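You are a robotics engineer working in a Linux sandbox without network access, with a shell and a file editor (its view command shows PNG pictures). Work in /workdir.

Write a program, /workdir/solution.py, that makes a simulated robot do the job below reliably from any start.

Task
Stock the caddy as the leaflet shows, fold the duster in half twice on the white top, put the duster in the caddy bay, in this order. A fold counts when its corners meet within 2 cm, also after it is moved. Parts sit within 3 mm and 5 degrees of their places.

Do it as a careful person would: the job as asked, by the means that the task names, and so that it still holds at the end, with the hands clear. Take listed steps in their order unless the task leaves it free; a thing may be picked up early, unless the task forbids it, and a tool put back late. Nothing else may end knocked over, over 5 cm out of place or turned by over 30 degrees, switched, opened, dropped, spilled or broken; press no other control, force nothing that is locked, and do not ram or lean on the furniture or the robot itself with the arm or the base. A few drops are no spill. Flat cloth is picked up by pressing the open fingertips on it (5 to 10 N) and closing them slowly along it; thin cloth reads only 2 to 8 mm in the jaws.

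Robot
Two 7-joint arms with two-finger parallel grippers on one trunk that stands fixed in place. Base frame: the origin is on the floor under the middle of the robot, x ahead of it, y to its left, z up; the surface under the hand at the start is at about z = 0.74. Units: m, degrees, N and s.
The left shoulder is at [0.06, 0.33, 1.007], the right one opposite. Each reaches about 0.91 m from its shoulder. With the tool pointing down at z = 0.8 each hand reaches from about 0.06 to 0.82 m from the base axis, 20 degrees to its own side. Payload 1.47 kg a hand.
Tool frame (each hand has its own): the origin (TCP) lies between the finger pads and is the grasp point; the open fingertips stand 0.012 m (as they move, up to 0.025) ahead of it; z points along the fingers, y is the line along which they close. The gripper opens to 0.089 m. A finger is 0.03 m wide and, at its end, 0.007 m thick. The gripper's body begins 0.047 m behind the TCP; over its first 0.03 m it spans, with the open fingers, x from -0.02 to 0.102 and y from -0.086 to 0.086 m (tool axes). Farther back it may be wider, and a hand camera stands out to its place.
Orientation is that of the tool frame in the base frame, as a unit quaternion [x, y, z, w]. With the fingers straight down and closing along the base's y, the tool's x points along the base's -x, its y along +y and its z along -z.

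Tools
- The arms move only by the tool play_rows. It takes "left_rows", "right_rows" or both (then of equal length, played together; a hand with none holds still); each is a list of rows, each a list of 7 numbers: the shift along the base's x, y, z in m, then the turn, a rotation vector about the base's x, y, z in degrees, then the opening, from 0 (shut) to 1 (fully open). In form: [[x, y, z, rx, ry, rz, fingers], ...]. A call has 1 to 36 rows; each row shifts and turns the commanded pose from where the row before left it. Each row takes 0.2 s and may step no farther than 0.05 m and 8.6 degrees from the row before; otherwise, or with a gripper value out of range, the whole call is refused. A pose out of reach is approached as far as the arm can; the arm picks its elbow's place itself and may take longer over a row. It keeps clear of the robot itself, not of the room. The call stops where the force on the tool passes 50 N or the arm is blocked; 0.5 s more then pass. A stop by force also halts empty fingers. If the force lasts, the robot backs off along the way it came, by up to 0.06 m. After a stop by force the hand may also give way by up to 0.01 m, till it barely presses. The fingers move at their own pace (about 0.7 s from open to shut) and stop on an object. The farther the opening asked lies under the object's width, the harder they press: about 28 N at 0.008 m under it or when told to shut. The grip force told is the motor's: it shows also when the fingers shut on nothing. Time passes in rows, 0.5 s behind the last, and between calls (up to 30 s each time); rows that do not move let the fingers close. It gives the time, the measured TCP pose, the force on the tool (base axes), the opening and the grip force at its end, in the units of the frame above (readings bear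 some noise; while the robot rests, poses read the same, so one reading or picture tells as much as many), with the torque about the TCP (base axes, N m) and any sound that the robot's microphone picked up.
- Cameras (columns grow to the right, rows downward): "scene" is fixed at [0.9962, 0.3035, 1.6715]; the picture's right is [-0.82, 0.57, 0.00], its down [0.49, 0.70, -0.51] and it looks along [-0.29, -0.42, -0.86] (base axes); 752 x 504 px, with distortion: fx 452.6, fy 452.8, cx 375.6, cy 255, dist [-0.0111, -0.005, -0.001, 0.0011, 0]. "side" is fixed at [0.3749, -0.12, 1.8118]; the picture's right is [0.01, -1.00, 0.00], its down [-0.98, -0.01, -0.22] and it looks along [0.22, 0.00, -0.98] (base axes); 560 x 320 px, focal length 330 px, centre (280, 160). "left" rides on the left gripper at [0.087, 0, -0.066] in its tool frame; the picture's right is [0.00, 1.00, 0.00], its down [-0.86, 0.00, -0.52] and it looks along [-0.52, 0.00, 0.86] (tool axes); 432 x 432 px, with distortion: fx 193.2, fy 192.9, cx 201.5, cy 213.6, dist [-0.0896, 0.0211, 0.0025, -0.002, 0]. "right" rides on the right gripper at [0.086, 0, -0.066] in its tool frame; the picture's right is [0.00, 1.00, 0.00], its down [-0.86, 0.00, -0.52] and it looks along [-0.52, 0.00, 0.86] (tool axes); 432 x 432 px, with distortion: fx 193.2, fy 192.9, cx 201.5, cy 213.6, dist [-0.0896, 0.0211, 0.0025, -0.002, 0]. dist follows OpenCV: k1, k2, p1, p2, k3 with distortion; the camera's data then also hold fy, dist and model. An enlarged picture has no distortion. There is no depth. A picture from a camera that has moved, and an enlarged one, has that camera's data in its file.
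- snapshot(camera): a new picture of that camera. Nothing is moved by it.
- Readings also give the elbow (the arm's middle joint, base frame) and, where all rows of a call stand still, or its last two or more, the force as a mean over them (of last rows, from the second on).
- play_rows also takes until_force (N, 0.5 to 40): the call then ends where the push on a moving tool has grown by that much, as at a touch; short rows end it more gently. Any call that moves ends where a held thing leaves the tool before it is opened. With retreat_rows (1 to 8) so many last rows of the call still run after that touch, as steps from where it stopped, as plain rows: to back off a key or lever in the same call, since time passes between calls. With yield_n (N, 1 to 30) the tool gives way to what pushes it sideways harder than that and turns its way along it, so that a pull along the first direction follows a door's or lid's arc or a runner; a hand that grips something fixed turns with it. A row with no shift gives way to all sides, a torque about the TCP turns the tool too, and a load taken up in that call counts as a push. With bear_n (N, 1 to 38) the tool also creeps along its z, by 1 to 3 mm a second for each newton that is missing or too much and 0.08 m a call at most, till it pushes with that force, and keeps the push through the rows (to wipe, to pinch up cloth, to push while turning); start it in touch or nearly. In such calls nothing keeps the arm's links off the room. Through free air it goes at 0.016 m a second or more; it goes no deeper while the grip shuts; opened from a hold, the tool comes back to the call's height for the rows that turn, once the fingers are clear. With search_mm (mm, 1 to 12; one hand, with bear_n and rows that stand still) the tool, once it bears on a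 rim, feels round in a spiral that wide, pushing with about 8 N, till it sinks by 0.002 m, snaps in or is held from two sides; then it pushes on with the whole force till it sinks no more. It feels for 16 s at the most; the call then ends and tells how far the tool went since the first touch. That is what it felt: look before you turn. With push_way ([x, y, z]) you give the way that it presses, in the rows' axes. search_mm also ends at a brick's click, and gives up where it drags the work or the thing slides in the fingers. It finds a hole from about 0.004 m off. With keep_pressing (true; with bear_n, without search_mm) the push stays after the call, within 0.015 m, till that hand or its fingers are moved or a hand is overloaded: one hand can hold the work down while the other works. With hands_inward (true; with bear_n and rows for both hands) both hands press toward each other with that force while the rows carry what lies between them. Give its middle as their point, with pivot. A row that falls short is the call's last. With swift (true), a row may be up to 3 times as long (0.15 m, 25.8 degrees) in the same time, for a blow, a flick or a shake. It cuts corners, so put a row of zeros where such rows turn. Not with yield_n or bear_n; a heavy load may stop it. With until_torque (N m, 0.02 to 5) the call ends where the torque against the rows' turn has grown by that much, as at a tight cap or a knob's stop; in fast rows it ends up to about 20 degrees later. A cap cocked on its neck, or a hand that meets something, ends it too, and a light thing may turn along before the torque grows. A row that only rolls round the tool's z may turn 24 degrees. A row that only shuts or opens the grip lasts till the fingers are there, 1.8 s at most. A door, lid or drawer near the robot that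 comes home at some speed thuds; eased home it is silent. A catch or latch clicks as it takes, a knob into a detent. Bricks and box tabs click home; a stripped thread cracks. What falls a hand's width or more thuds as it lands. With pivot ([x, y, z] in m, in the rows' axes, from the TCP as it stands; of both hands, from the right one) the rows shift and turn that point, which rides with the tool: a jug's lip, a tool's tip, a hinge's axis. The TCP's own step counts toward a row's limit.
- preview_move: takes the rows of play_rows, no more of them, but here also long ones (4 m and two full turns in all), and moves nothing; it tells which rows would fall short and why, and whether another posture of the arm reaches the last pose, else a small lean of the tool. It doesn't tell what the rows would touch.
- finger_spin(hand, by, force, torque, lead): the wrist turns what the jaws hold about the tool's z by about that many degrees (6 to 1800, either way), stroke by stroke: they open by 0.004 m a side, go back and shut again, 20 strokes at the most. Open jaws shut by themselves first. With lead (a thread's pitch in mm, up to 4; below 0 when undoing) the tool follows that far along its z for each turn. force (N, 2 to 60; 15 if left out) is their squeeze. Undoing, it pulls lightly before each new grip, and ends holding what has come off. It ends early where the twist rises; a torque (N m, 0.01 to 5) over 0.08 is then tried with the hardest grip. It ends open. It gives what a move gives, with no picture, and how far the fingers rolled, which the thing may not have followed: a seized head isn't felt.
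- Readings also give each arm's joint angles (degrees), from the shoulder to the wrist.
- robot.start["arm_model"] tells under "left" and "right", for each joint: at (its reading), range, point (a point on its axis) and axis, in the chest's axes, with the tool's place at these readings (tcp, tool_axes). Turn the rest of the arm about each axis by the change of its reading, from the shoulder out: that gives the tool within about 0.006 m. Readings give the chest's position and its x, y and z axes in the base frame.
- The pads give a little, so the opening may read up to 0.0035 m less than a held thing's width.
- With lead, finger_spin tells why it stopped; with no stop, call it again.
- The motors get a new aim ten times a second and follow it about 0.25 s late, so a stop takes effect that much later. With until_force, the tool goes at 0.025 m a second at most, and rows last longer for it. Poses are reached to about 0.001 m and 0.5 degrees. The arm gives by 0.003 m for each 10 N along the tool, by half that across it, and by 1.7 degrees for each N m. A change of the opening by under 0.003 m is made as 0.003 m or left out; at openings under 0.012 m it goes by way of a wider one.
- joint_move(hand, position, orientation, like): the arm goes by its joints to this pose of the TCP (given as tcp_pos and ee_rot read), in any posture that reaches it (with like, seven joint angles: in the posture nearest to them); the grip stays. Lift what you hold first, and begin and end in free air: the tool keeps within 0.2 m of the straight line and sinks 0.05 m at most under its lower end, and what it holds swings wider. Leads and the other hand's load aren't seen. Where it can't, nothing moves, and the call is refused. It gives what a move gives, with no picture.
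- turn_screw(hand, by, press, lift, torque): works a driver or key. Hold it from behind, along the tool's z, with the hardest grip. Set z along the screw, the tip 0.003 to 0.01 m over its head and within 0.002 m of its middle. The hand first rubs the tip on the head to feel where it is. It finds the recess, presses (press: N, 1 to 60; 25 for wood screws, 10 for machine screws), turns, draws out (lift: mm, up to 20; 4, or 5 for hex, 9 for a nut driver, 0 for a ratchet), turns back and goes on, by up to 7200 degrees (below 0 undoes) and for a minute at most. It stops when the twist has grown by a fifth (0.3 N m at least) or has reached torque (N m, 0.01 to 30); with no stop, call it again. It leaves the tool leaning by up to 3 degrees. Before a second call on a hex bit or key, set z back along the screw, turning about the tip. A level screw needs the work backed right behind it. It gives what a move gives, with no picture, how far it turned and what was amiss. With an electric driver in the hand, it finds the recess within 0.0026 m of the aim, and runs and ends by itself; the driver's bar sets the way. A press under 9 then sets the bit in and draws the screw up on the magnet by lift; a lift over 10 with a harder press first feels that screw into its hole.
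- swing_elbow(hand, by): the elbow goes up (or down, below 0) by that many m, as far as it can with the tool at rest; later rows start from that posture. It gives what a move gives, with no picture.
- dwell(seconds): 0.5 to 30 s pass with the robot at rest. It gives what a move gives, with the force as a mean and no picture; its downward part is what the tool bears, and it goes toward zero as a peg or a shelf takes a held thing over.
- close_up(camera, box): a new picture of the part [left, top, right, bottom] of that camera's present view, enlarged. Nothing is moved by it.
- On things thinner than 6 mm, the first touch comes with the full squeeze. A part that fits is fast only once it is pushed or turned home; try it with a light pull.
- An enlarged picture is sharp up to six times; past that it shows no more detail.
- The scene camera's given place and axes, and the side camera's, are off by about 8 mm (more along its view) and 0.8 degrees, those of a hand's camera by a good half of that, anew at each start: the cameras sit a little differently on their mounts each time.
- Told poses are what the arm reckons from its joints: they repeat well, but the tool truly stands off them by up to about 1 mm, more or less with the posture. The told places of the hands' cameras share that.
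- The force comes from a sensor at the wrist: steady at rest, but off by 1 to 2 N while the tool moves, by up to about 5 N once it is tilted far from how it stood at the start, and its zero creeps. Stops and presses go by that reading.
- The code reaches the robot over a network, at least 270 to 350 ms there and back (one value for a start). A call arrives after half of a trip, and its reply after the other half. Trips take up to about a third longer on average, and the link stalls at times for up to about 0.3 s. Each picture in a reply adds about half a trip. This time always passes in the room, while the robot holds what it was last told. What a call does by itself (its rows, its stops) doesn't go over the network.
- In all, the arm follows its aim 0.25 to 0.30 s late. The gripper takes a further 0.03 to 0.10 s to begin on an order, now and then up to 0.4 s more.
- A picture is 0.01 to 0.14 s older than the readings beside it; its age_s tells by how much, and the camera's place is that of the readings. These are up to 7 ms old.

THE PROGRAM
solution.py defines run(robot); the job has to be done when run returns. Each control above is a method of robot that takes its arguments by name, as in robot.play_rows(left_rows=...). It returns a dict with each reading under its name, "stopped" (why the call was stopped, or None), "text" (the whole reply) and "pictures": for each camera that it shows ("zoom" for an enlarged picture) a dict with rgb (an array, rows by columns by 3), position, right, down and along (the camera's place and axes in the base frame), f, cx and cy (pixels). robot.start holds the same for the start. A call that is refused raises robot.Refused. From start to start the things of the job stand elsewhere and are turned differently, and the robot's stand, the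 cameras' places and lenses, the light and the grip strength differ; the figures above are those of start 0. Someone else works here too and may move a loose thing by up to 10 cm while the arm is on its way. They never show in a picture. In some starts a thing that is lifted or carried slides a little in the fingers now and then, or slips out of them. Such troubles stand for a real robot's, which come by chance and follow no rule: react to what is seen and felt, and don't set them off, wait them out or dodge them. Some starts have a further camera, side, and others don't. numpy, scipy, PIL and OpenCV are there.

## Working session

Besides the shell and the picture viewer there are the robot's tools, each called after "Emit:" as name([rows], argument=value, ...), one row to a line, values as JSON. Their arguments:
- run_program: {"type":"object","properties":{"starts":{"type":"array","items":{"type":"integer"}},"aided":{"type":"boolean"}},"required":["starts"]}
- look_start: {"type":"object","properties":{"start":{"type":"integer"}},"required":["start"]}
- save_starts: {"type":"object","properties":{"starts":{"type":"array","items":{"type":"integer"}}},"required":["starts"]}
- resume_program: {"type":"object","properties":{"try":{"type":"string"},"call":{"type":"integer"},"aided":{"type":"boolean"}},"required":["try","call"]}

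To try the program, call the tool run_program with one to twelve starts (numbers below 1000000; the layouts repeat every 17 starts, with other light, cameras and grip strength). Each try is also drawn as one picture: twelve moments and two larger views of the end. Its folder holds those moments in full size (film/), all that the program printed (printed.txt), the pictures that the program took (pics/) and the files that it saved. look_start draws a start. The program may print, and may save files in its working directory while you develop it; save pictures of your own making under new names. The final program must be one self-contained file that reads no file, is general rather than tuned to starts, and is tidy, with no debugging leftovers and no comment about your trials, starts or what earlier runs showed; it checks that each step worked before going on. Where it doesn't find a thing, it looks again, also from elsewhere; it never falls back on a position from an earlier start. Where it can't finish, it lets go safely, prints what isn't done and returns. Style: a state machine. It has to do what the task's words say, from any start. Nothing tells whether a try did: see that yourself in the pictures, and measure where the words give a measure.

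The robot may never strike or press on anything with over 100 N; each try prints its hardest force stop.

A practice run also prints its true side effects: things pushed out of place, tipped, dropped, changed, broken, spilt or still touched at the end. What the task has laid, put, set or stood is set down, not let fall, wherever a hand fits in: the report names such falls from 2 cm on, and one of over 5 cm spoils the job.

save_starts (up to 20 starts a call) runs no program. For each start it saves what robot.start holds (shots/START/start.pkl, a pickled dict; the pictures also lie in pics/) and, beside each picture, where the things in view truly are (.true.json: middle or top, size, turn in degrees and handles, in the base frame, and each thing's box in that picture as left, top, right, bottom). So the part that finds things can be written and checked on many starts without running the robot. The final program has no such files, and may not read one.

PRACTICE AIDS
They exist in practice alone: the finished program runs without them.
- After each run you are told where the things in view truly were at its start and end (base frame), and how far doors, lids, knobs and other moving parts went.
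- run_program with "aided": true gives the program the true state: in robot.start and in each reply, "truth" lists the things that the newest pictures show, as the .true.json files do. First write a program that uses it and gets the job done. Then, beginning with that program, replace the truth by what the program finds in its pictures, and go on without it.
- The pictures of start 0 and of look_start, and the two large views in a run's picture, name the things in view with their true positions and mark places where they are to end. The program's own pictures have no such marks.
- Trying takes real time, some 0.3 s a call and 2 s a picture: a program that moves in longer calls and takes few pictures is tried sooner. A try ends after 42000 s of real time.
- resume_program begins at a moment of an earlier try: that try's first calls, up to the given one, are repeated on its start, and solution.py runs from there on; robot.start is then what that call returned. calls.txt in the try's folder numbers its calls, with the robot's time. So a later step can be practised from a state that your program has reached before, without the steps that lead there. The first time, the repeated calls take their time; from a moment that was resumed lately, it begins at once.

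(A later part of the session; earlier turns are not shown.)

```bash
cd /workdir/dev; for f in x6 x7 x8 x9 x10 x11 x12 x13 x14 x17 x18 x19; do echo "== $f"; cat $f.py; done; grep -n "def find_front" -A22 parts.py; sed -n 1,75p caddy.py
```

```text
== x6
def run(robot):
    DBG['first'] = 275
    rig, b = resumed(robot)
    c = own(); e = heading(-5); n = np.cross(UP, e)
    pinch3(rig, 'left', own()[1], e, n, tool_axes(-95, 30), gap=0.04, depth=0.02, inset=0.006); rig.look('left')
    rig.move(left=[([0.57, -0.08, 0.84],), ([0.56, 0.12, 1.10], fwd(tool_axes(0, 0), 40))], right=[([0.82, -0.16, 0.84],), ([0.56, -0.12, 1.10], fwd(tool_axes(0, 0), 40))], speed=0.15)
    rig.move(left=[([0.56, 0.18, 1.10],)], right=[([0.56, -0.18, 1.10],)], until_force=2)
    scene(rig)
    y = (rig.pos('left')[1] - rig.pos('right')[1]) / 2 - 0.006
    A = tool_axes(0, 0)
    rig.move(left=[([0.53, y, 1.08],), ([0.55, y, 1.03],), ([0.82, y, 0.772], fwd(A, 25))], right=[([0.53, -y, 1.08],), ([0.55, -y, 1.03],), ([0.82, -y, 0.772], fwd(A, 25))], speed=0.12)
    scene(rig)
    rig.move(left=[(None, None, 0.02)], right=[(None, None, 0.02)], least=3)
    rig.move(left=[([0.82, y + 0.0, 0.85],)], right=[([0.82, -y - 0.0, 0.85],)])
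    b.park('left')
    top_view(rig, b)
== x7
def run(robot):
    DBG['first'] = 291
    rig, b = resumed(robot)
    c = own(); e = unit(at_height(c[0] - c[3], 0)); n = np.cross(e, UP)
    pinch5(rig, right=(c[3] + 0.027 * n + 0.008 * e, tool_axes(bearing_of(-e), 0)), left=(c[0] + 0.027 * n - 0.008 * e, tool_axes(bearing_of(e), 0)))
    rig.look('right'); rig.look('left')
    assert min(rig.gap(s) for s in SIDES) > 0.001
    both(rig, 0.15, (0.60, 0.85, 0), (0.56, 1.13, 45), speed=0.15)
    both(rig, 0.18, (0.56, 1.13, 45), until_force=2)
    scene(rig)
    y = (rig.pos('left')[1] - rig.pos('right')[1]) / 2 - 0.004
    both(rig, y, (0.53, 1.11, 45), (0.55, 1.05, 45), (0.82, 0.80, 35), speed=0.12)
    scene(rig)
    both(rig, y, (0.69, 0.91, 20), (0.60, 0.83, 0), speed=0.1)
    rig.look('left'); rig.look('right'); scene(rig)
== x8
def try_pinch(rig, side, mid, ax, gap, rows, force, shift=np.zeros(3), undo=True):
    p = touch_tcp(mid, ax, gap)
    rig.go(side, (p + 0.03 * UP, ax, gap))
    rig.go(side, (p + 0.008 * UP,), (p - 0.01 * UP,), until_force=4)
    q = rig.pos(side); t = rig.state['time_s']
    rig.go(side, (q + shift, None, 0.0), least=rows, settle=1, bear_n=force, push_way=[0, 0, -1])
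    note('PINCH', np.round(mid[:2], 3), round(bearing_of(ax[:, 0])), gap, rows, force, '->', rig.gap(side), rig.state[side + '_grasp_force'], rig.state['time_s'] - t)
    rig.go(side, (at_height(q, rig.pos(side)[2]), None, gap), least=4, settle=1, bear_n=3, push_way=[0, 0, -1])
    rig.go(side, (rig.pos(side) + 0.03 * UP,))
def run(robot):
    DBG['first'] = 291
    rig, b = resumed(robot)
    c = own(); e = unit(at_height(c[0] - c[3], 0)); n = np.cross(e, UP)
    rig.look('right', around([0.75, 0, 0.74], 0.1))
    rig.travel('right', np.array([0.6, -0.15, 0.83]), tool_axes(bearing_of(-e), 0))
    for k, (gap, rows, force) in enumerate([(0.036, 10, 6), (0.036, 6, 10), (0.044, 8, 6), (0.052, 8, 6), (0.06, 8, 6)]):
        try_pinch(rig, 'right', c[3] + n * (0.005 + gap / 2) + e * 0.007, tool_axes(bearing_of(-e), 0), gap, rows, force)
        rig.look('right'); c = own()
    for k, (gap, rows, force) in enumerate([(0.03, 8, 6), (0.036, 8, 6), (0.044, 8, 6)]):
        try_pinch(rig, 'right', c[3] + n * 0.09 + e * (0.09 + 0.03 * k), tool_axes(bearing_of(n), 0), gap, rows, force)
    top_view(rig, b)
== x9
def run(robot):
    DBG['first'] = 304
    rig, b = resumed(robot)
    y = 0.159
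    both(rig, y, (0.76, 0.85, 20), (0.70, 0.81, 0), speed=0.1)
    rig.look('left'); rig.look('right')
    c = own(); x0 = (c[1][0] + c[2][0]) / 2; mid = (c[1][1] + c[2][1]) / 2
    both(rig, y, (x0 + 0.055, 0.785, 0), (x0 + 0.048, 0.772, 0), mid=mid, speed=0.05)
    rig.look('left')
    rig.move(left=[(None, None, 0.05)], right=[(None, None, 0.05)], least=4)
    rig.look('left')
    rig.move(**{s: [(rig.pos(s) + 0.08 * UP,)] for s in SIDES})
    b.park('left'); top_view(rig, b, at=(0.69, 0.03))
    c = own(); p = (c[0] + c[1]) / 2; q = (c[2] + c[3]) / 2; e = unit(at_height(q - p, 0)); n = np.cross(UP, e)
    b.park('right')
    ax = tool_axes(bearing_of(n), 0)
    pinch5(rig, left=(p + 0.027 * e + 0.075 * n, ax)); rig.look('left')
    s = rig.pos('left'); W = np.linalg.norm(q - p)
    rig.go('left', (s + 0.06 * e + 0.08 * UP,), (s + (W / 2 - 0.027) * e + 0.12 * UP,), speed=0.1); scene(rig); rig.look('left')
    rig.go('left', (s + (W - 0.11) * e + 0.05 * UP, tool_axes(bearing_of(n), 15)), speed=0.1); rig.look('left')
    rig.go('left', (s + (W - 0.075) * e + 0.006 * UP, tool_axes(bearing_of(n), 15)), speed=0.05); rig.look('left')
    rig.grip('left', 0.05, 4); rig.go('left', (rig.pos('left') + 0.08 * UP,))
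    b.park('left'); top_view(rig, b, at=(0.69, -0.03))
== x10
def run(robot):
    DBG['first'] = 302
    rig, b = resumed(robot)
    y = 0.161
    both(rig, y, (0.45, 1.08, 30), (0.45, 0.92, 10), speed=0.12)
    both(rig, y, (0.58, 0.83, 10), (0.765, 0.785, 20), speed=0.1)
    both(rig, y, (0.77, 0.775, 20), speed=0.05)
    rig.move(left=[(None, None, 0.04)], right=[(None, None, 0.04)], least=4)
    rig.move(**{s: [(rig.pos(s) + 0.08 * UP,)] for s in SIDES})
    b.park('left'); top_view(rig, b, at=(0.69, 0.03))
    c = own(); e = unit(at_height(c[1] - c[2], 0)); n = np.cross(e, UP)
    p, q = c[1] + 0.168 * n - 0.01 * e, c[2] + 0.168 * n + 0.01 * e
    pinch5(rig, left=(p, tool_axes(bearing_of(e), 0)), right=(q, tool_axes(bearing_of(-e), 0)))
    rig.look('left'); rig.look('right')
    y = np.linalg.norm(rig.pos('left') - rig.pos('right')) / 2; mid = (p[1] + q[1]) / 2
    both(rig, y, (0.68, 0.85, 0), (0.60, 0.945, 0), mid=mid, speed=0.08); scene(rig); rig.look('left')
    both(rig, y, (0.62, 0.90, 0), (0.76, 0.79, 20), (0.78, 0.775, 25), mid=mid, speed=0.08); rig.look('left')
    rig.move(left=[(None, None, 0.04)], right=[(None, None, 0.04)], least=4)
    rig.move(**{s: [(rig.pos(s) + 0.08 * UP,)] for s in SIDES})
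    b.park('left'); top_view(rig, b, at=(0.69, 0.03))
== x11
def run(robot):
    DBG['first'] = 321
    rig, b = resumed(robot)
    h = np.linalg.norm(rig.pos('left') - rig.pos('right')) / 2
    psi = -45; n = heading(psi); end = np.array([0.725, 0.0, 0])
    duo(rig, pair(end - 0.175 * n + 0.945 * UP, psi, h, 0, 15, 0), speed=0.1, spin=20)
    duo(rig, pair(end - 0.155 * n + 0.90 * UP, psi, h, 0, 15, 0), pair(end - 0.02 * n + 0.792 * UP, psi, h, 20, 25, 0), pair(end + 0.779 * UP, psi, h, 25, 25, 0), speed=0.08)
    release(rig); b.park('left'); top_view(rig, b, at=(0.69, 0.03))
    c = own(); p = (c[0] + c[1]) / 2; q = (c[2] + c[3]) / 2; e = unit(at_height(p - q, 0)); n = np.cross(e, UP)
    m = (p + q) / 2 + 0.085 * n - 0.005 * e; psi = bearing_of(e)
    (pl, al), (pr, ar) = pair(m, psi, 0.066, 0, -12, -12)
    b.park('right')
    pinch5(rig, gap=0.05, left=(pl, al), right=(pr, ar)); rig.look('left'); rig.look('right')
    h = np.linalg.norm(rig.pos('left') - rig.pos('right')) / 2
    duo(rig, pair(at_height(m, 0.85), psi, h, 0, -12, -12), pair([0.60, -0.03, 0.945], 0, h, 0, -12, -12), speed=0.08); rig.look('left')
    duo(rig, pair([0.62, -0.03, 0.90], 0, h, 0, -12, -12), pair([0.74, -0.03, 0.795], 0, h, 20, -12, -12), pair([0.76, -0.03, 0.782], 0, h, 25, -12, -12), speed=0.08)
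    release(rig); b.park('left'); top_view(rig, b, at=(0.69, -0.03))
== x12
def run(robot):
    DBG['first'] = 321
    rig, b = resumed(robot)
    h = np.linalg.norm(rig.pos('left') - rig.pos('right')) / 2
    def T(x, z, l, d=0): return tips([x, 0.033, z], 0, h + d, l)
    def hang(x, l, d=0):
        duo(rig, T(x, 0.925, l, d), speed=0.1); rig.call('dwell', seconds=1.5); gaps(rig, 'hang')
    for tag, x0, l0, d, way in [
        ('fwd vertical', 0.56, 0, 0, [(0.58, 0.88, 0), (0.70, 0.772, 0), (0.72, 0.757, 0)]),
        ('back lean35', 0.80, 35, 0, [(0.78, 0.88, 35), (0.66, 0.772, 35), (0.62, 0.757, 35)]),
        ('edge lean20', 0.47, 0, 0, [(0.47, 0.80, 0), (0.56, 0.77, 10), (0.72, 0.757, 20)]),
        ('back lean35 slack', 0.80, 35, -0.004, [(0.78, 0.88, 35), (0.66, 0.772, 35), (0.62, 0.757, 35)]),
        ('back lean55 shallow', 0.84, 55, 0, [(0.80, 0.885, 55), (0.62, 0.775, 55), (0.58, 0.757, 55)]),
        ('fwd lean25', 0.60, 0, 0, [(0.62, 0.88, 0), (0.76, 0.772, 20), (0.78, 0.757, 25)]),
        ]:
        hang(x0, l0, d)
        duo(rig, *[T(*w, d) for w in way], speed=0.08); gaps(rig, tag)
        duo(rig, T((way[-1][0] + x0) / 2, 0.87, l0), speed=0.1)
== x13
def run(robot):
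    DBG['first'] = 321
    rig, b = resumed(robot)
    h = np.linalg.norm(rig.pos('left') - rig.pos('right')) / 2 - 0.001
    def T(x, z, l): return tips([x, 0.033, z], 0, h, l)
    duo(rig, T(0.79, 0.925, 50), speed=0.1); gaps(rig, 'hang')
    duo(rig, T(0.76, 0.885, 50), T(0.61, 0.775, 50), T(0.57, 0.757, 50), speed=0.08); gaps(rig, 'laid')
    rig.move(**{s: [(None, None, 0.02)] for s in SIDES}, least=3)
    rig.move(**{s: [(rig.pos(s) - 0.06 * rig.axes(s)[:, 2],), (rig.pos(s) - 0.06 * rig.axes(s)[:, 2] + 0.06 * UP,)] for s in SIDES}, speed=0.08)
    gaps(rig, 'free'); b.park('left'); top_view(rig, b, at=(0.66, 0.03)); gaps(rig, 'later')
    rig.move(left=[([0.5, 0.2, 0.88], tool_axes(60, 0))], right=[([0.62, -0.15, 0.88], tool_axes(0, 0))])
    for tag, yn, ln, lf in [('a', 0, 40, 0), ('b', 0, 45, -10), ('c', 179, -30, 0), ('d', 179, -20, 0), ('e', 179, -30, 10)]:
        prev(rig, tag, left=(touch_tcp([0.55, 0.033], tool_axes(yn, ln), 0.05), tool_axes(yn, ln)), right=(touch_tcp([0.675, 0.033], tool_axes(0, lf), 0.05), tool_axes(0, lf)))
== x14
def run(robot):
    DBG['first'] = 335
    rig, b = resumed(robot)
    y = 0.031
    rig.go('left', ([0.5, 0.1, 0.86], tool_axes(179, -25)))
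    pinch5(rig, gap=0.05, left=([0.57, y], tool_axes(179.9, -25)), right=([0.70, y], tool_axes(0, 8))); rig.look('left'); rig.look('right')
    g = [rig.pos(s) + 0.022 * rig.axes(s)[:, 2] for s in SIDES]; h = math.dist(*g) / 2; m = (g[0] + g[1]) / 2
    note('h', h, m)
    duo(rig, tips(at_height(m, 0.925), 90, h, 0, -25, 8), speed=0.08); four(rig, 'up')
    duo(rig, tips([0.70, 0, 0.925], 45, h, 25, -20, 0), tips([0.79, -0.02, 0.925], 0, h, 50, -12, -12), speed=0.08, spin=25); four(rig, 'hang')
    def T(x, z, l): return tips([x, -0.02, z], 0, h, l, -12, -12)
    duo(rig, T(0.76, 0.885, 50), T(0.61, 0.777, 50), T(0.57, 0.76, 50), speed=0.08); four(rig, 'laid')
    back_off(rig, gap=0.025); b.park('left'); top_view(rig, b, at=(0.66, -0.02)); four(rig, 'free')
== x17
def run(robot):
    DBG['first'] = 358
    rig, b = resumed(robot)
    m = np.array([0.639, -0.02, 0]); down = dict(bear_n=5, push_way=[0, 0, -1]); B = [300, 60, 560, 260]
    ax = tool_axes(90, 0); p = touch_tcp(m, ax, 0.085)
    rig.travel('right', p + 0.06 * UP, ax, 0.085, 0.93); rig.go('right', (p + 0.008 * UP,))
    rig.go('right', (None,), least=3, **down)
    rig.go('right', (None, tool_axes(0, 0)), spin=25, **down); four(rig, 'quarter', box=B)
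    rig.go('right', (None, tool_axes(-90, 0)), spin=25, **down); four(rig, 'half', box=B)
    rig.go('right', (p + 0.02 * UP,), (None, tool_axes(0, 0)), (p + 0.008 * UP,))
    rig.go('right', (None,), least=3, **down)
    rig.go('right', (rig.pos('right') - [0.085, 0, 0],), speed=0.05, **down)
    rig.go('right', (rig.pos('right') + 0.08 * UP,)); four(rig, 'slid', box=B)
    top_view(rig, b, at=(0.6, -0.02))
    rig.move(left=[([0.45, 0.1, 0.9], fwd(tool_axes(90, 0), 60))], right=[([0.45, -0.15, 0.9], fwd(tool_axes(-90, 0), 60))])
    for lean, sl, sr in [(90, -25, -10), (75, -25, -10), (60, -25, -10)]:
        l, r = tips([0.495, -0.02, 0.74], 0, 0.065, lean, sl, sr)
        prev(rig, lean, left=l, right=r)
== x18
def run(robot):
    DBG['first'] = 366
    rig, b = resumed(robot)
    m = np.array([0.639, -0.02, 0]); down = dict(bear_n=5, push_way=[0, 0, -1]); B = [380, 40, 640, 240]
    ax = tool_axes(0, 0); p = touch_tcp(m, ax, 0.08)
    rig.go('right', (p + 0.02 * UP, None, 0.08), (None, ax), (p + 0.008 * UP,))
    rig.go('right', (None,), least=3, **down)
    rig.go('right', (rig.pos('right') - [0.088, 0, 0],), speed=0.05, **down)
    rig.go('right', (rig.pos('right') + 0.01 * UP, None, FULL_GAP), (rig.pos('right') + 0.08 * UP,)); four(rig, 'slid', box=B)
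    rig.travel('right', *eye_pose([0.53, -0.02, 1.0], 0), FULL_GAP, 0.95); rig.look('right', around([0.55, -0.02, 0.74], 0.14))
    rig.move(left=[([0.45, 0.12, 0.9], fwd(tool_axes(90, 0), 60))], right=[([0.45, -0.15, 0.9], fwd(tool_axes(-90, 0), 60))])
    for lean, sl, sr in [(90, -25, -10), (75, -25, -10), (60, -25, -10)]:
        l, r = tips([0.495, -0.02, 0.74], 0, 0.065, lean, sl, sr)
        prev(rig, lean, left=l, right=r)
    def T(x, z, l=75): return tips([x, -0.02, z], 0, 0.066, l, -20, -12)
    rig.move(left=[(None, None, 0.06)], right=[(None, None, 0.06)])
    duo(rig, T(0.44, 0.80), T(0.44, 0.735), speed=0.12); rig.look('left'); rig.look('right'); scene(rig, box=B)
== x19
def run(robot):
    DBG['first'] = 374
    rig, b = resumed(robot); B = [150, 150, 450, 380]
    def T(x, z, l=65, y=-0.022, sl=-20, sr=-12): return tips([x, y, z], 0, 0.065, l, sl, sr)
    rig.move(left=[(None, None, 0.07)], right=[(None, None, 0.07)])
    duo(rig, T(0.47, 0.81), T(0.47, 0.742), T(0.492, 0.743), speed=0.1); rig.look('left')
    rig.move(left=[(None, None, 0.0)], right=[(None, None, 0.0)], least=6, settle=2); rig.look('left'); four(rig, 'gripped')
    duo(rig, T(0.50, 0.78), T(0.58, 0.88), T(0.62, 0.925), speed=0.08); four(rig, 'up')
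    duo(rig, T(0.70, 0.925, 65, -0.355, -32, -3), speed=0.1); four(rig, 'over', box=B)
    duo(rig, T(0.70, 0.885, 65, -0.355, -32, -3), T(0.62, 0.795, 50, -0.355, -32, -3), T(0.588, 0.766, 35, -0.355, -30, -3), speed=0.06); four(rig, 'laid', box=B)
    back_off(rig, gap=0.022); b.park('left')
    top_view(rig, b, at=(0.68, -0.375)); four(rig, 'free')
217:def find_front(views, top):
218-    """The top's near edge: its x straight ahead of the robot, and its slope along y."""
219-    plan = Plan([0.2, -0.5], [0.8, 0.5], 0.002)
220-    white, seen = plan.mean(views, top, lambda view: np.clip(view.light, 0, 0.8) * (np.abs(view.warm) < 0.08))
221-    rise = np.zeros_like(white)
222-    rise[2:-2] = (white[4:] - white[:-4]) * (seen[4:] > 0) * (seen[:-4] > 0)
223-    x, y = np.moveaxis(plan.xy, -1, 0)
224-    lines = [(plan.read(rise, np.stack([x + slope * y, y], -1)).sum(1), slope) for slope in np.linspace(-0.3, 0.3, 61)]
225-    strength, slope = max(lines, key=lambda line: line[0].max())
226-    return x[strength.argmax(), 0], slope


# ---------------------------------------------------------------- the caddy

def robust_fit(misfit, start, scale, prior, spread, tolerance):
    """Gauss-Newton fit that sets outliers aside and keeps near a prior. Gives the fit and its misfits."""
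    x, scale = np.array(start, float), np.array(scale, float)
    for _ in range(5):
        r = misfit(x)
        J = np.column_stack([(misfit(x + d) - r) * 100 for d in np.diag(scale / 100)])
        w = 1 / np.sqrt(1 + (r / tolerance) ** 2) / tolerance
        A = np.vstack([J * w[:, None], np.diag(scale / spread)])
        x = x - scale * np.linalg.lstsq(A, np.concatenate([r * w, (x - prior) / spread]), rcond=None)[0]
    return x, misfit(x)


def solid(middle, top, radius=0.0, half=(0.0, 0.0), yaw=0.0):
    """An upright column on a rounded rectangle, as a row of numbers."""
    return [middle[0], middle[1], top, radius, half[0], half[1], math.radians(yaw)]


def offsets_from(solids, points):
    """For every solid and point, how far the point lies beside it and how far above it."""
    x, y, top, radius, a, b, yaw = np.asarray(solids).T[:, :, None]
    dx, dy = points[:, 0] - x, points[:, 1] - y
    along, across = np.abs(dx * np.cos(yaw) + dy * np.sin(yaw)), np.abs(dy * np.cos(yaw) - dx * np.sin(yaw))
    return np.hypot(np.maximum(along - a, 0), np.maximum(across - b, 0)) - radius, points[:, 2] - top


def room_among(solids, points):
    """How far the nearest of the points stays from the solids."""
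    return np.maximum(*offsets_from(solids, points)).min()


class Caddy:
    """The caddy's pose. Its origin is the middle hole, on top of the block; its x runs from bay to block."""

    BLOCK, WALL, FLOOR = 0.028, 0.036, 0.006
    FRONT, BACK, HALF = 0.0263, -0.319, 0.1247
    BAY_MIDDLE, BAY_HALF = -0.2075, np.array([0.1055, 0.119])
    PITCH, HOLE, PIN_ROW = 0.048, 0.014, -0.058

    def __init__(self, origin, yaw):
        self.origin, self.yaw = np.array(origin, float), yaw

    def world(self, points):
        return np.asarray(points, float) @ turn([0, 0, self.yaw]).T + self.origin

    def local(self, points):
        return (np.asarray(points, float)[..., :2] - self.origin[:2]) @ turn([0, 0, self.yaw])[:2, :2]

    def distance(self, points):
        """Level distance from the caddy's outline, zero within it."""
        q = self.local(points)
        ahead = np.maximum(np.maximum(q[..., 0] - self.FRONT, self.BACK - q[..., 0]), 0)
        return np.hypot(ahead, np.maximum(np.abs(q[..., 1]) - self.HALF, 0))

    def in_bay(self, points, margin=0.0):
        return (np.abs(self.local(points) - [self.BAY_MIDDLE, 0]) < self.BAY_HALF - margin).all(-1)

    def on_block(self, points, margin=0.0):
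        q = self.local(points)
        return ((q[..., 0] < self.FRONT - margin) & (q[..., 0] > self.BAY_MIDDLE + self.BAY_HALF[0] + margin)
                & (np.abs(q[..., 1]) < self.HALF - margin))

    def solids(self):
        """The block, the bay's four walls and the pins."""
        near, far, side = self.BAY_MIDDLE - self.BAY_HALF[0], self.BAY_MIDDLE + self.BAY_HALF[0], self.BAY_HALF[1]
        wall = self.WALL - self.BLOCK
        boxes = [(far, self.FRONT, -self.HALF, self.HALF, 0.0), (self.BACK, near, -self.HALF, self.HALF, wall),
                 (far, far + 0.006, -self.HALF, self.HALF, wall), (self.BACK, far, side, self.HALF, wall),
                 (self.BACK, far, -self.HALF, -side, wall)]
        return [solid(self.world([(a + b) / 2, (c + d) / 2, 0]), self.origin[2] + z, 0.0, ((b - a) / 2, (d - c) / 2), self.yaw)
                for a, b, c, d, z in boxes] + [solid(self.world([self.PIN_ROW, k * self.PITCH, 0]), self.origin[2] + 0.03, 0.005)
                                               for k in range(-2, 3)]
```

```bash
cd /workdir/dev; ./show 4 400 012:190,191 013:210 014:254,255 026:312 027:310,328 031:357 035:373 036:393 033:376; ls /workdir/runs
```

```text
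002_start7
003_start7
004_start7
005_start0
005_start20
005_start6
006_start6
007_start3
007_start6
008_start1
008_start2
008_start3
008_start4
008_start5
008_start6
009_start6
010_start1
010_start3
010_start4
010_start5
010_start6
010_start8
011_start0
011_start3
011_start6
011_start8
012_start3
013_start3
014_start3
015_start3
016_start3
017_start3
018_start3
019_start3
020_start3
021_start3
022_start3
023_start3
024_start3
025_start3
026_start3
027_start3
028_start3
029_start3
030_start3
031_start3
032_start3
033_start3
034_start3
035_start3
036_start3
```

View /workdir/v/a.png

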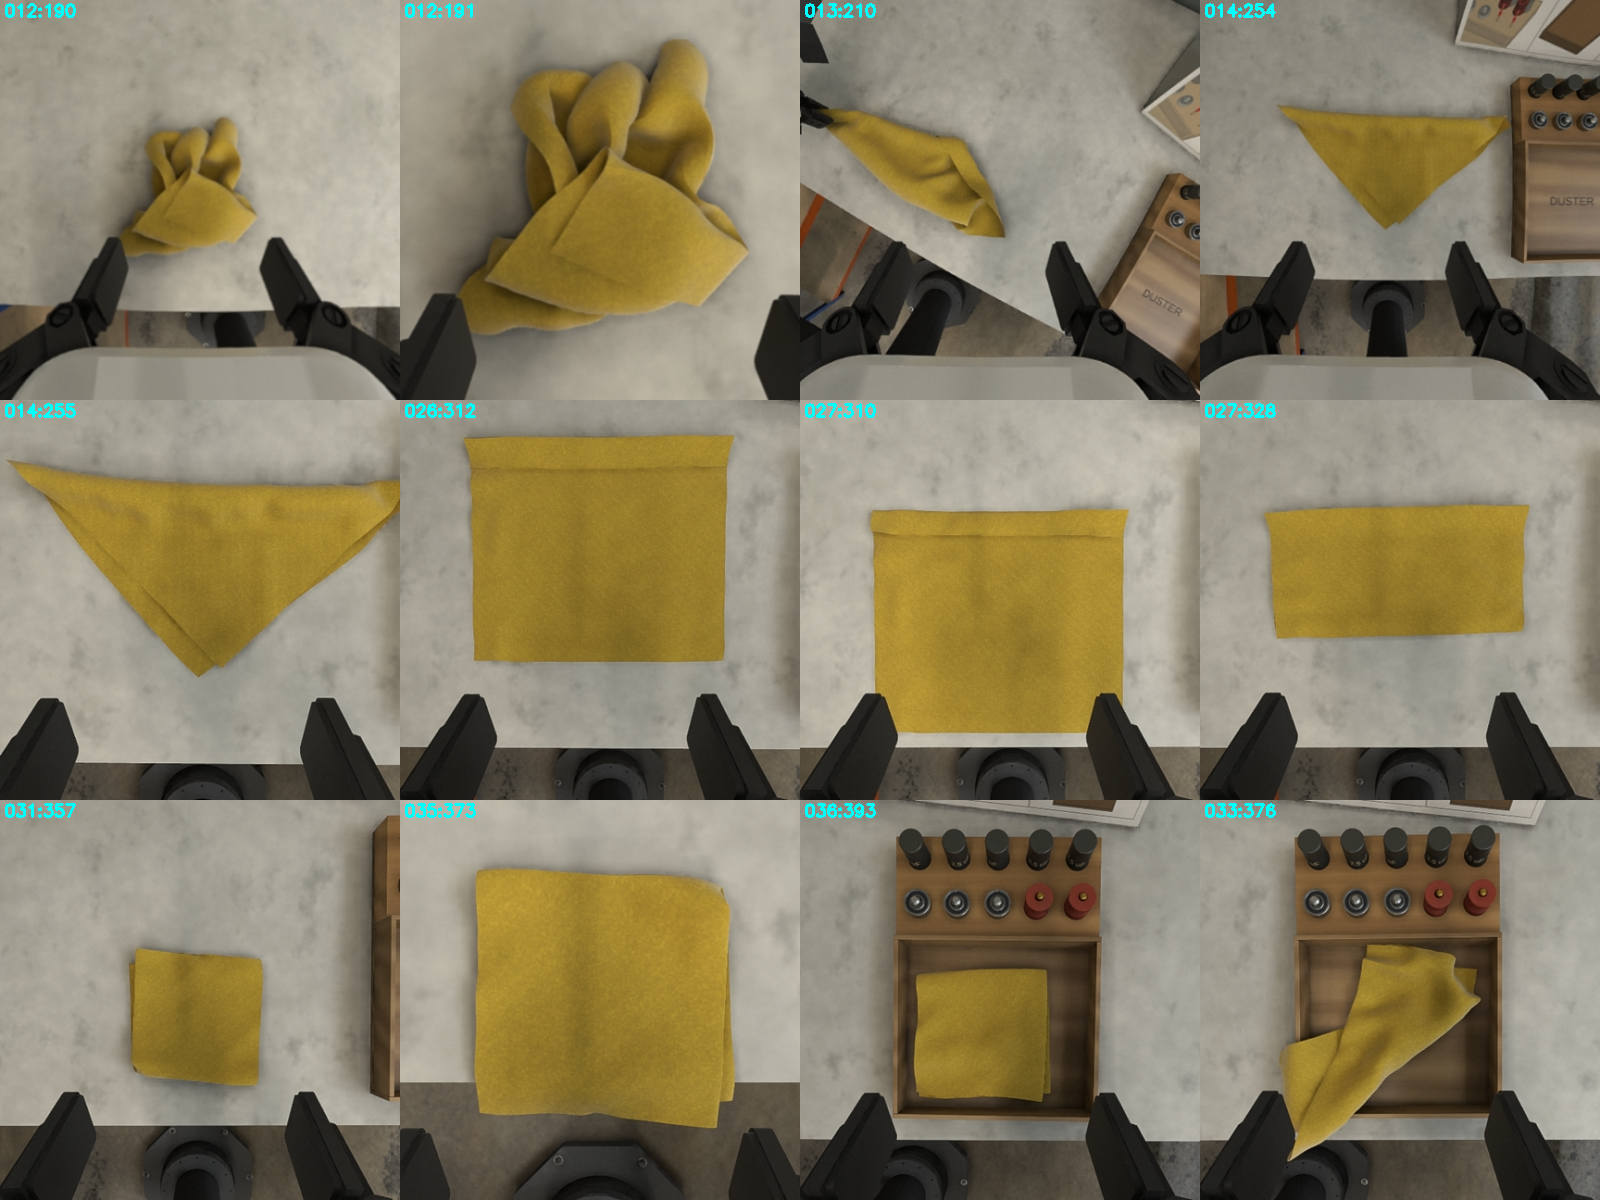

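```bash
cd /workdir/dev; for f in x1 x2 x3 x4 x5; do echo "== $f"; cat $f.py; done; ./ll 012 . 170 | head -30; ./ll 013 . 170 | head -30
```

```text
== x1
def pinch(rig, side, xy, yaw, lean=0, gap=0.05, top=0.74):
    ax = tool_axes(yaw, lean)
    rig.travel(side, at_height(xy, top + 0.10), ax, gap, 0.93)
    rig.go(side, (at_height(xy, top + 0.045),))
    rig.go(side, (at_height(xy, top + 0.005),), until_force=4)
    rig.go(side, (None, None, 0.0), least=8, bear_n=6)
def run(robot):
    rig, b = resumed(robot)
    rig.go('left', eye_pose([0.67, 0.21, 1.0], 0)); rig.look('left'); rig.look('left', around([0.67, 0.21, 0.76], 0.13))
    c = own()[3]
    pinch(rig, 'left', c[:2] + 0.025 * unit([0.8, -0.6]), -37 + 0)
    scene(rig)
    rig.go('left', ([0.62, 0.25, 0.95],), speed=0.15); scene(rig)
    rig.go('left', ([0.60, 0.15, 1.28], tool_axes(-37, 30)), speed=0.15); scene(rig)
    rig.go('right', ([0.5, -0.25, 1.0], tool_axes(70, 90))); rig.look('right')
    rig.go('right', ([0.5, -0.25, 1.0], tool_axes(70, 120))); rig.look('right')
    scene(rig, 'side')
== x2
def run(robot):
    DBG['first'] = 205
    rig, b = resumed(robot)
    b.park('right')
    rig.go('left', ([0.64, 0.0, 1.20], tool_axes(-37, 20)), speed=0.15)
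    rig.go('left', ([0.64, 0.06, 1.12],), ([0.64, 0.36, 0.82], tool_axes(-37, 0)), speed=0.12)
    rig.travel('right', *eye_pose([0.66, 0.05, 1.08], 30), None, 0.95); rig.look('right')
    c = own()[1]; way = unit(at_height(np.array(duster()['centre']) - c, 0))
    pinch(rig, 'right', c + 0.028 * way, bearing_of(way))
    rig.look('right')
    rig.go('left', ([0.64, 0.36, 0.78],)); rig.grip('left', 0.06); rig.go('left', ([0.62, 0.38, 0.92],)); b.park('left')
    rig.go('right', ([0.62, 0.0, 1.27], tool_axes(45, 0)), speed=0.15)
    rig.swing('left', np.array([0.45, 0.33, 1.0]), tool_axes(-60, 90))
    for yaw in (45, 105, -15, -75):
        rig.go('right', ([0.62, 0.0, 1.27], tool_axes(yaw, 0)), settle=5); rig.look('left')
    b.park('left')
    rig.go('right', ([0.64, 0.15, 1.20], tool_axes(60, 30)), speed=0.15)
    rig.go('right', ([0.64, 0.10, 1.10],), ([0.64, -0.20, 0.80], tool_axes(90, 30)), speed=0.12)
    rig.travel('left', *eye_pose([0.66, 0.1, 1.08], -30), None, 0.95); rig.look('left'); scene(rig)
== x3
def fwd(axes, deg): return turn([0, -deg, 0]) @ axes
def run(robot):
    DBG['first'] = 235
    rig, b = resumed(robot)
    b.park('left')
    rig.go('right', ([0.61, -0.02, 1.04],), ([0.60, -0.20, 0.82], tool_axes(80, 0)), speed=0.12)
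    rig.travel('left', *eye_pose([0.66, 0.1, 1.08], -30), None, 0.95); rig.look('left')
    c = own()[3]; way = unit(at_height(own()[1] - c, 0))
    pinch(rig, 'left', c + 0.028 * way, bearing_of(way))
    L, R = tool_axes(-90, 0), tool_axes(90, 0)
    rig.move(left=[([0.58, 0.16, 1.0], fwd(L, 20))], right=[([0.58, -0.16, 1.0], fwd(R, 20))], speed=0.15)
    rig.move(left=[([0.58, 0.22, 1.0],)], right=[([0.58, -0.22, 1.0],)], until_force=2.5, settle=0)
    scene(rig); rig.look('left')
    y = (rig.pos('left')[1] - rig.pos('right')[1]) / 2 - 0.004
    rig.move(left=[([0.54, y, 0.97],), ([0.58, y, 0.90],), ([0.78, y, 0.775], fwd(L, 30))], right=[([0.54, -y, 0.97],), ([0.58, -y, 0.90],), ([0.78, -y, 0.775], fwd(R, 30))], speed=0.12)
    scene(rig)
    rig.move(left=[(None, None, 0.05)], right=[(None, None, 0.05)], least=3)
    rig.move(left=[([0.74, y + 0.03, 0.92],)], right=[([0.74, -y - 0.03, 0.92],)])
    b.park('left')
    rig.travel('right', *eye_pose([0.66, 0.0, 1.08], 0), FULL_GAP, 0.95); rig.look('right'); rig.look('right', around([0.68, 0, 0.74], 0.23))
== x4
def run(robot):
    DBG['first'] = 255
    rig, b = resumed(robot)
    for xy, yaw, lean, gap in (((0.645, -0.012), 0, 0, 0.05), ((0.645, -0.012), 0, 30, 0.04), ((0.645, -0.012), 0, 0, 0.025)):
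        ax = tool_axes(yaw, lean)
        off = ax @ [-0.014 if lean else 0, 0, 0.024]
        pinch(rig, 'right', np.array(xy) - off[:2], yaw, lean, gap)
        p = rig.pos('right')
        rig.go('right', (p + [0.01, 0, 0.06],), speed=0.1); scene(rig); rig.look('right')
        rig.go('right', (p + [0, 0, 0.002],), speed=0.1); rig.grip('right', gap, 3)
        rig.go('right', (p + [-0.05, 0, 0.12],)); rig.look('right')
    ax = tool_axes(0, 0)
    rig.go('right', ([0.66, -0.01, 0.79], ax, 0.0)); rig.go('right', ([0.66, -0.01, 0.75],), until_force=2)
    rig.go('right', (rig.pos('right') + [0, -0.04, 0],), bear_n=3, speed=0.03)
    rig.go('right', ([0.6, -0.02, 0.9], tool_axes(0, 30), FULL_GAP)); rig.look('right')
== x5
def run(robot):
    DBG['first'] = 249
    rig, b = resumed(robot)
    rig.grip('right', 0.04); rig.go('right', (rig.pos('right') + [-0.04, -0.0, 0.12],))
    rig.travel('right', *eye_pose([0.62, 0.0, 0.98], 0)); rig.look('right')
    c = own()[2]; e = unit(at_height(own()[3] - c, 0))
    pinch2(rig, 0.036, right=(c + 0.026 * e, tool_axes(bearing_of(e) + 90, 0)))
    L, R = tool_axes(-90, 0), tool_axes(180, 0)
    rig.move(left=[([0.70, 0.16, 0.9],), ([0.56, 0.12, 1.10], fwd(L, 40))], right=[([0.62, -0.05, 0.9],), ([0.56, -0.12, 1.10], fwd(tool_axes(90, 0), 40))], speed=0.15)
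    rig.move(left=[([0.56, 0.18, 1.10],)], right=[([0.56, -0.18, 1.10],)], until_force=2.5)
    scene(rig)
    y = (rig.pos('left')[1] - rig.pos('right')[1]) / 2 - 0.006
    R = tool_axes(90, 0)
    rig.move(left=[([0.53, y, 1.08],), ([0.55, y, 1.03],), ([0.82, y, 0.775], fwd(L, 30))], right=[([0.53, -y, 1.08],), ([0.55, -y, 1.03],), ([0.82, -y, 0.775], fwd(R, 30))], speed=0.12)
    scene(rig)
    rig.move(left=[(None, None, 0.03)], right=[(None, None, 0.03)], least=3)
    rig.move(left=[([0.78, y + 0.01, 0.90],)], right=[([0.78, -y - 0.01, 0.90],)])
    b.park('left')
    top_view(rig, b)
189 t351.1/240 |l[.628 .208 .898] F[ 1.2 -.4 -.3] g88.9/0 
190 pic left ([[.72,.25,.741][.786,.159,.742][.646,.246,.792][.588,.315,.744]],.22)
191 pic left ([[.72,.25,.741][.786,.159,.742][.646,.246,.792][.588,.315,.744]],.22)
192 t354.4/242 |l[.607 .300 .841] F[-.5 -.6 .6] g49.5/0 
193 t355.7/243 |l[.608 .300 .784] F[-.1 -.4 .7] g49.5/0 
194 t357.8/246 |l[.608 .299 .766] F[-.9 . 1.6] g49.5/0 TOUCH 
195 t361.3/256 |l[.608 .298 .768 ] F[-2. -1.2 6. ] g12.3/26 
196 pic scene ([[.72,.25,.741][.786,.159,.741][.648,.249,.789][.594,.315,.755]],.22)
197 t364.3/265 |l[.620 .251 .946] F[-.7 -.1 -.2] g12.1/25 
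198 pic scene ([[.72,.25,.741][.786,.159,.741][.692,.212,.817][.607,.268,.934]],.19)
199 t368.2/276 |l[.599 .149 1.279] F[ .3 .4 -2. ] g11.7/25 
200 pic scene ([[.69,.176,.98][.606,.072,.858][.612,.182,1.099][.595,.162,1.262]],.13)
201 t372.1/284 |r[ .499 -.249 .999] F[-2.9 -3.4 3.3] g88.9/0 
202 pic right ([[.69,.174,.98][.613,.072,.857][.611,.181,1.099][.595,.162,1.262]],.12)
203 t375.2/291 |r[ .500 -.251 1.000] F[-4. -4.9 3.3] g88.9/0 
204 pic right ([[.69,.175,.98][.615,.072,.857][.611,.18,1.099][.595,.162,1.262]],.12)
205 pic side ([[.69,.174,.98][.615,.072,.857][.611,.181,1.099][.595,.162,1.262]],.12)
206 joint t380.4/67 |r[ .460 -.330 1.080] F[.1 .2 1. ] g88.9/0 
207 t382.6/72 |l[.638 .001 1.201] F[-.6 .8 -.3] g11.7/25 
208 t388.1/86 |l[.641 .359 .818] F[-.7 -.4 1. ] g11.7/24 
209 t391.8/95 |r[.624 .028 .979] F[-.3 .2 1.3] g88.9/0 
210 pic right ([[.67,.187,.741][.612,-.019,.759][.628,.212,.742][.629,.376,.807]],.35)
211 t395.7/104 |r[.616 .008 .839] F[ .3 -.2 -.2] g49.9/0 
212 t397.1/107 |r[.617 .008 .780] F[.6 .4 .1] g49.9/0 
213 t399.0/113 |r[.616 .008 .765] F[.2 . .7] g50.4/0 TOUCH 
214 t402.1/123 |r[.617 .008 .767] F[.4 . 4.8] g2.9/11 
215 pic right ([[.669,.187,.741][.623,-.016,.752][.628,.212,.742][.629,.376,.807]],.33)
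216 t403.9/129 |l[.639 .359 .779] F[-.6 -.4 .3] g11.7/24 
217 t405.7/133 |l[.639 .360 .78 ] F[-.6 -.2 .7] g60.5/0 
218 t407.5/137 |l[.619 .379 .920] F[-.7 -.1 .6] g60.5/0 
219 joint t409.8/142 |l[.459 .329 1.079] F[ 1.2 .1 -.2] g60.5/0 
220 t412.9/153 |r[.617 .002 1.063] F[ .6 .8 -1. ] g2.9/12 ['right hand out of reach,approached as far as the arm can: row 11 (row 11: the arm is stretched; short by .025 
221 joint t416.1/163 |l[.449 .329 .999] F[-.5 -.6 -1.3] g60.5/0 
222 t417.3/168 |r[.615 .002 1.066] F[ .3 .5 -.6] g2.9/13 ['right hand out of reach,approached as far as the arm can: row 1 (row 1: the arm is stretched; short by .038 m a
223 pic left ([[.628,-.039,.755][.61,-.023,1.052][.654,.041,.783][.684,.21,.741]],.19)
224 t419.1/174 |r[.615 .002 1.068] F[ .4 .4 -.6] g2.9/12 ['right hand out of reach,approached as far as the arm can: row 1 (row 1: the arm is stretched; short by .033 m a
225 pic left ([[.629,-.038,.757][.61,-.023,1.053][.654,.042,.784][.684,.21,.741]],.19)
226 t420.8/178 |r[.615 .002 1.069] F[ .4 .5 -.8] g2.9/12 ['right hand out of reach,approached as far as the arm can: row 1 (row 1: the arm is stretched; short by .019 m a
227 pic left ([[.629,-.039,.758][.61,-.023,1.055][.654,.042,.786][.685,.209,.741]],.19)
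228 t422.6/185 |r[.613 .001 1.071] F[ .7 .3 -.9] g2.9/12 ['right hand out of reach,approached as far as the arm can: row 1 (row 1: the arm is stretched; short by .01 m an
229 pic left ([[.628,-.04,.761][.607,-.023,1.057][.652,.038,.788][.691,.203,.742]],.19)
230 joint t426.4/197 |l[.459 .329 1.079] F[ .7 -.3 -.2] g60.5/0 
231 t427.8/201 |r[.614 .008 1.077] F[ .5 .4 -.4] g2.9/12 ['right hand out of reach,approached as far as the arm can: row 1 (row 1: the arm is stretched; short by .02 m an
232 t428.9/204 |r[.614 .010 1.077] F[ .7 .4 -.5] g2.9/12 ['right hand out of reach,approached as far as the arm can: row 1 (row 1: the arm is stretched; short by .018 m a
233 t431.9/211 |l[.622 .121 .979] F[ .3 .4 -1.1] g60.5/0 
234 pic left ([[.634,-.031,.763][.608,-.014,1.062][.651,.044,.794][.692,.201,.742]],.18)
235 pic scene ([[.634,-.031,.763][.608,-.014,1.062][.651,.044,.794][.692,.201,.742]],.18)
```

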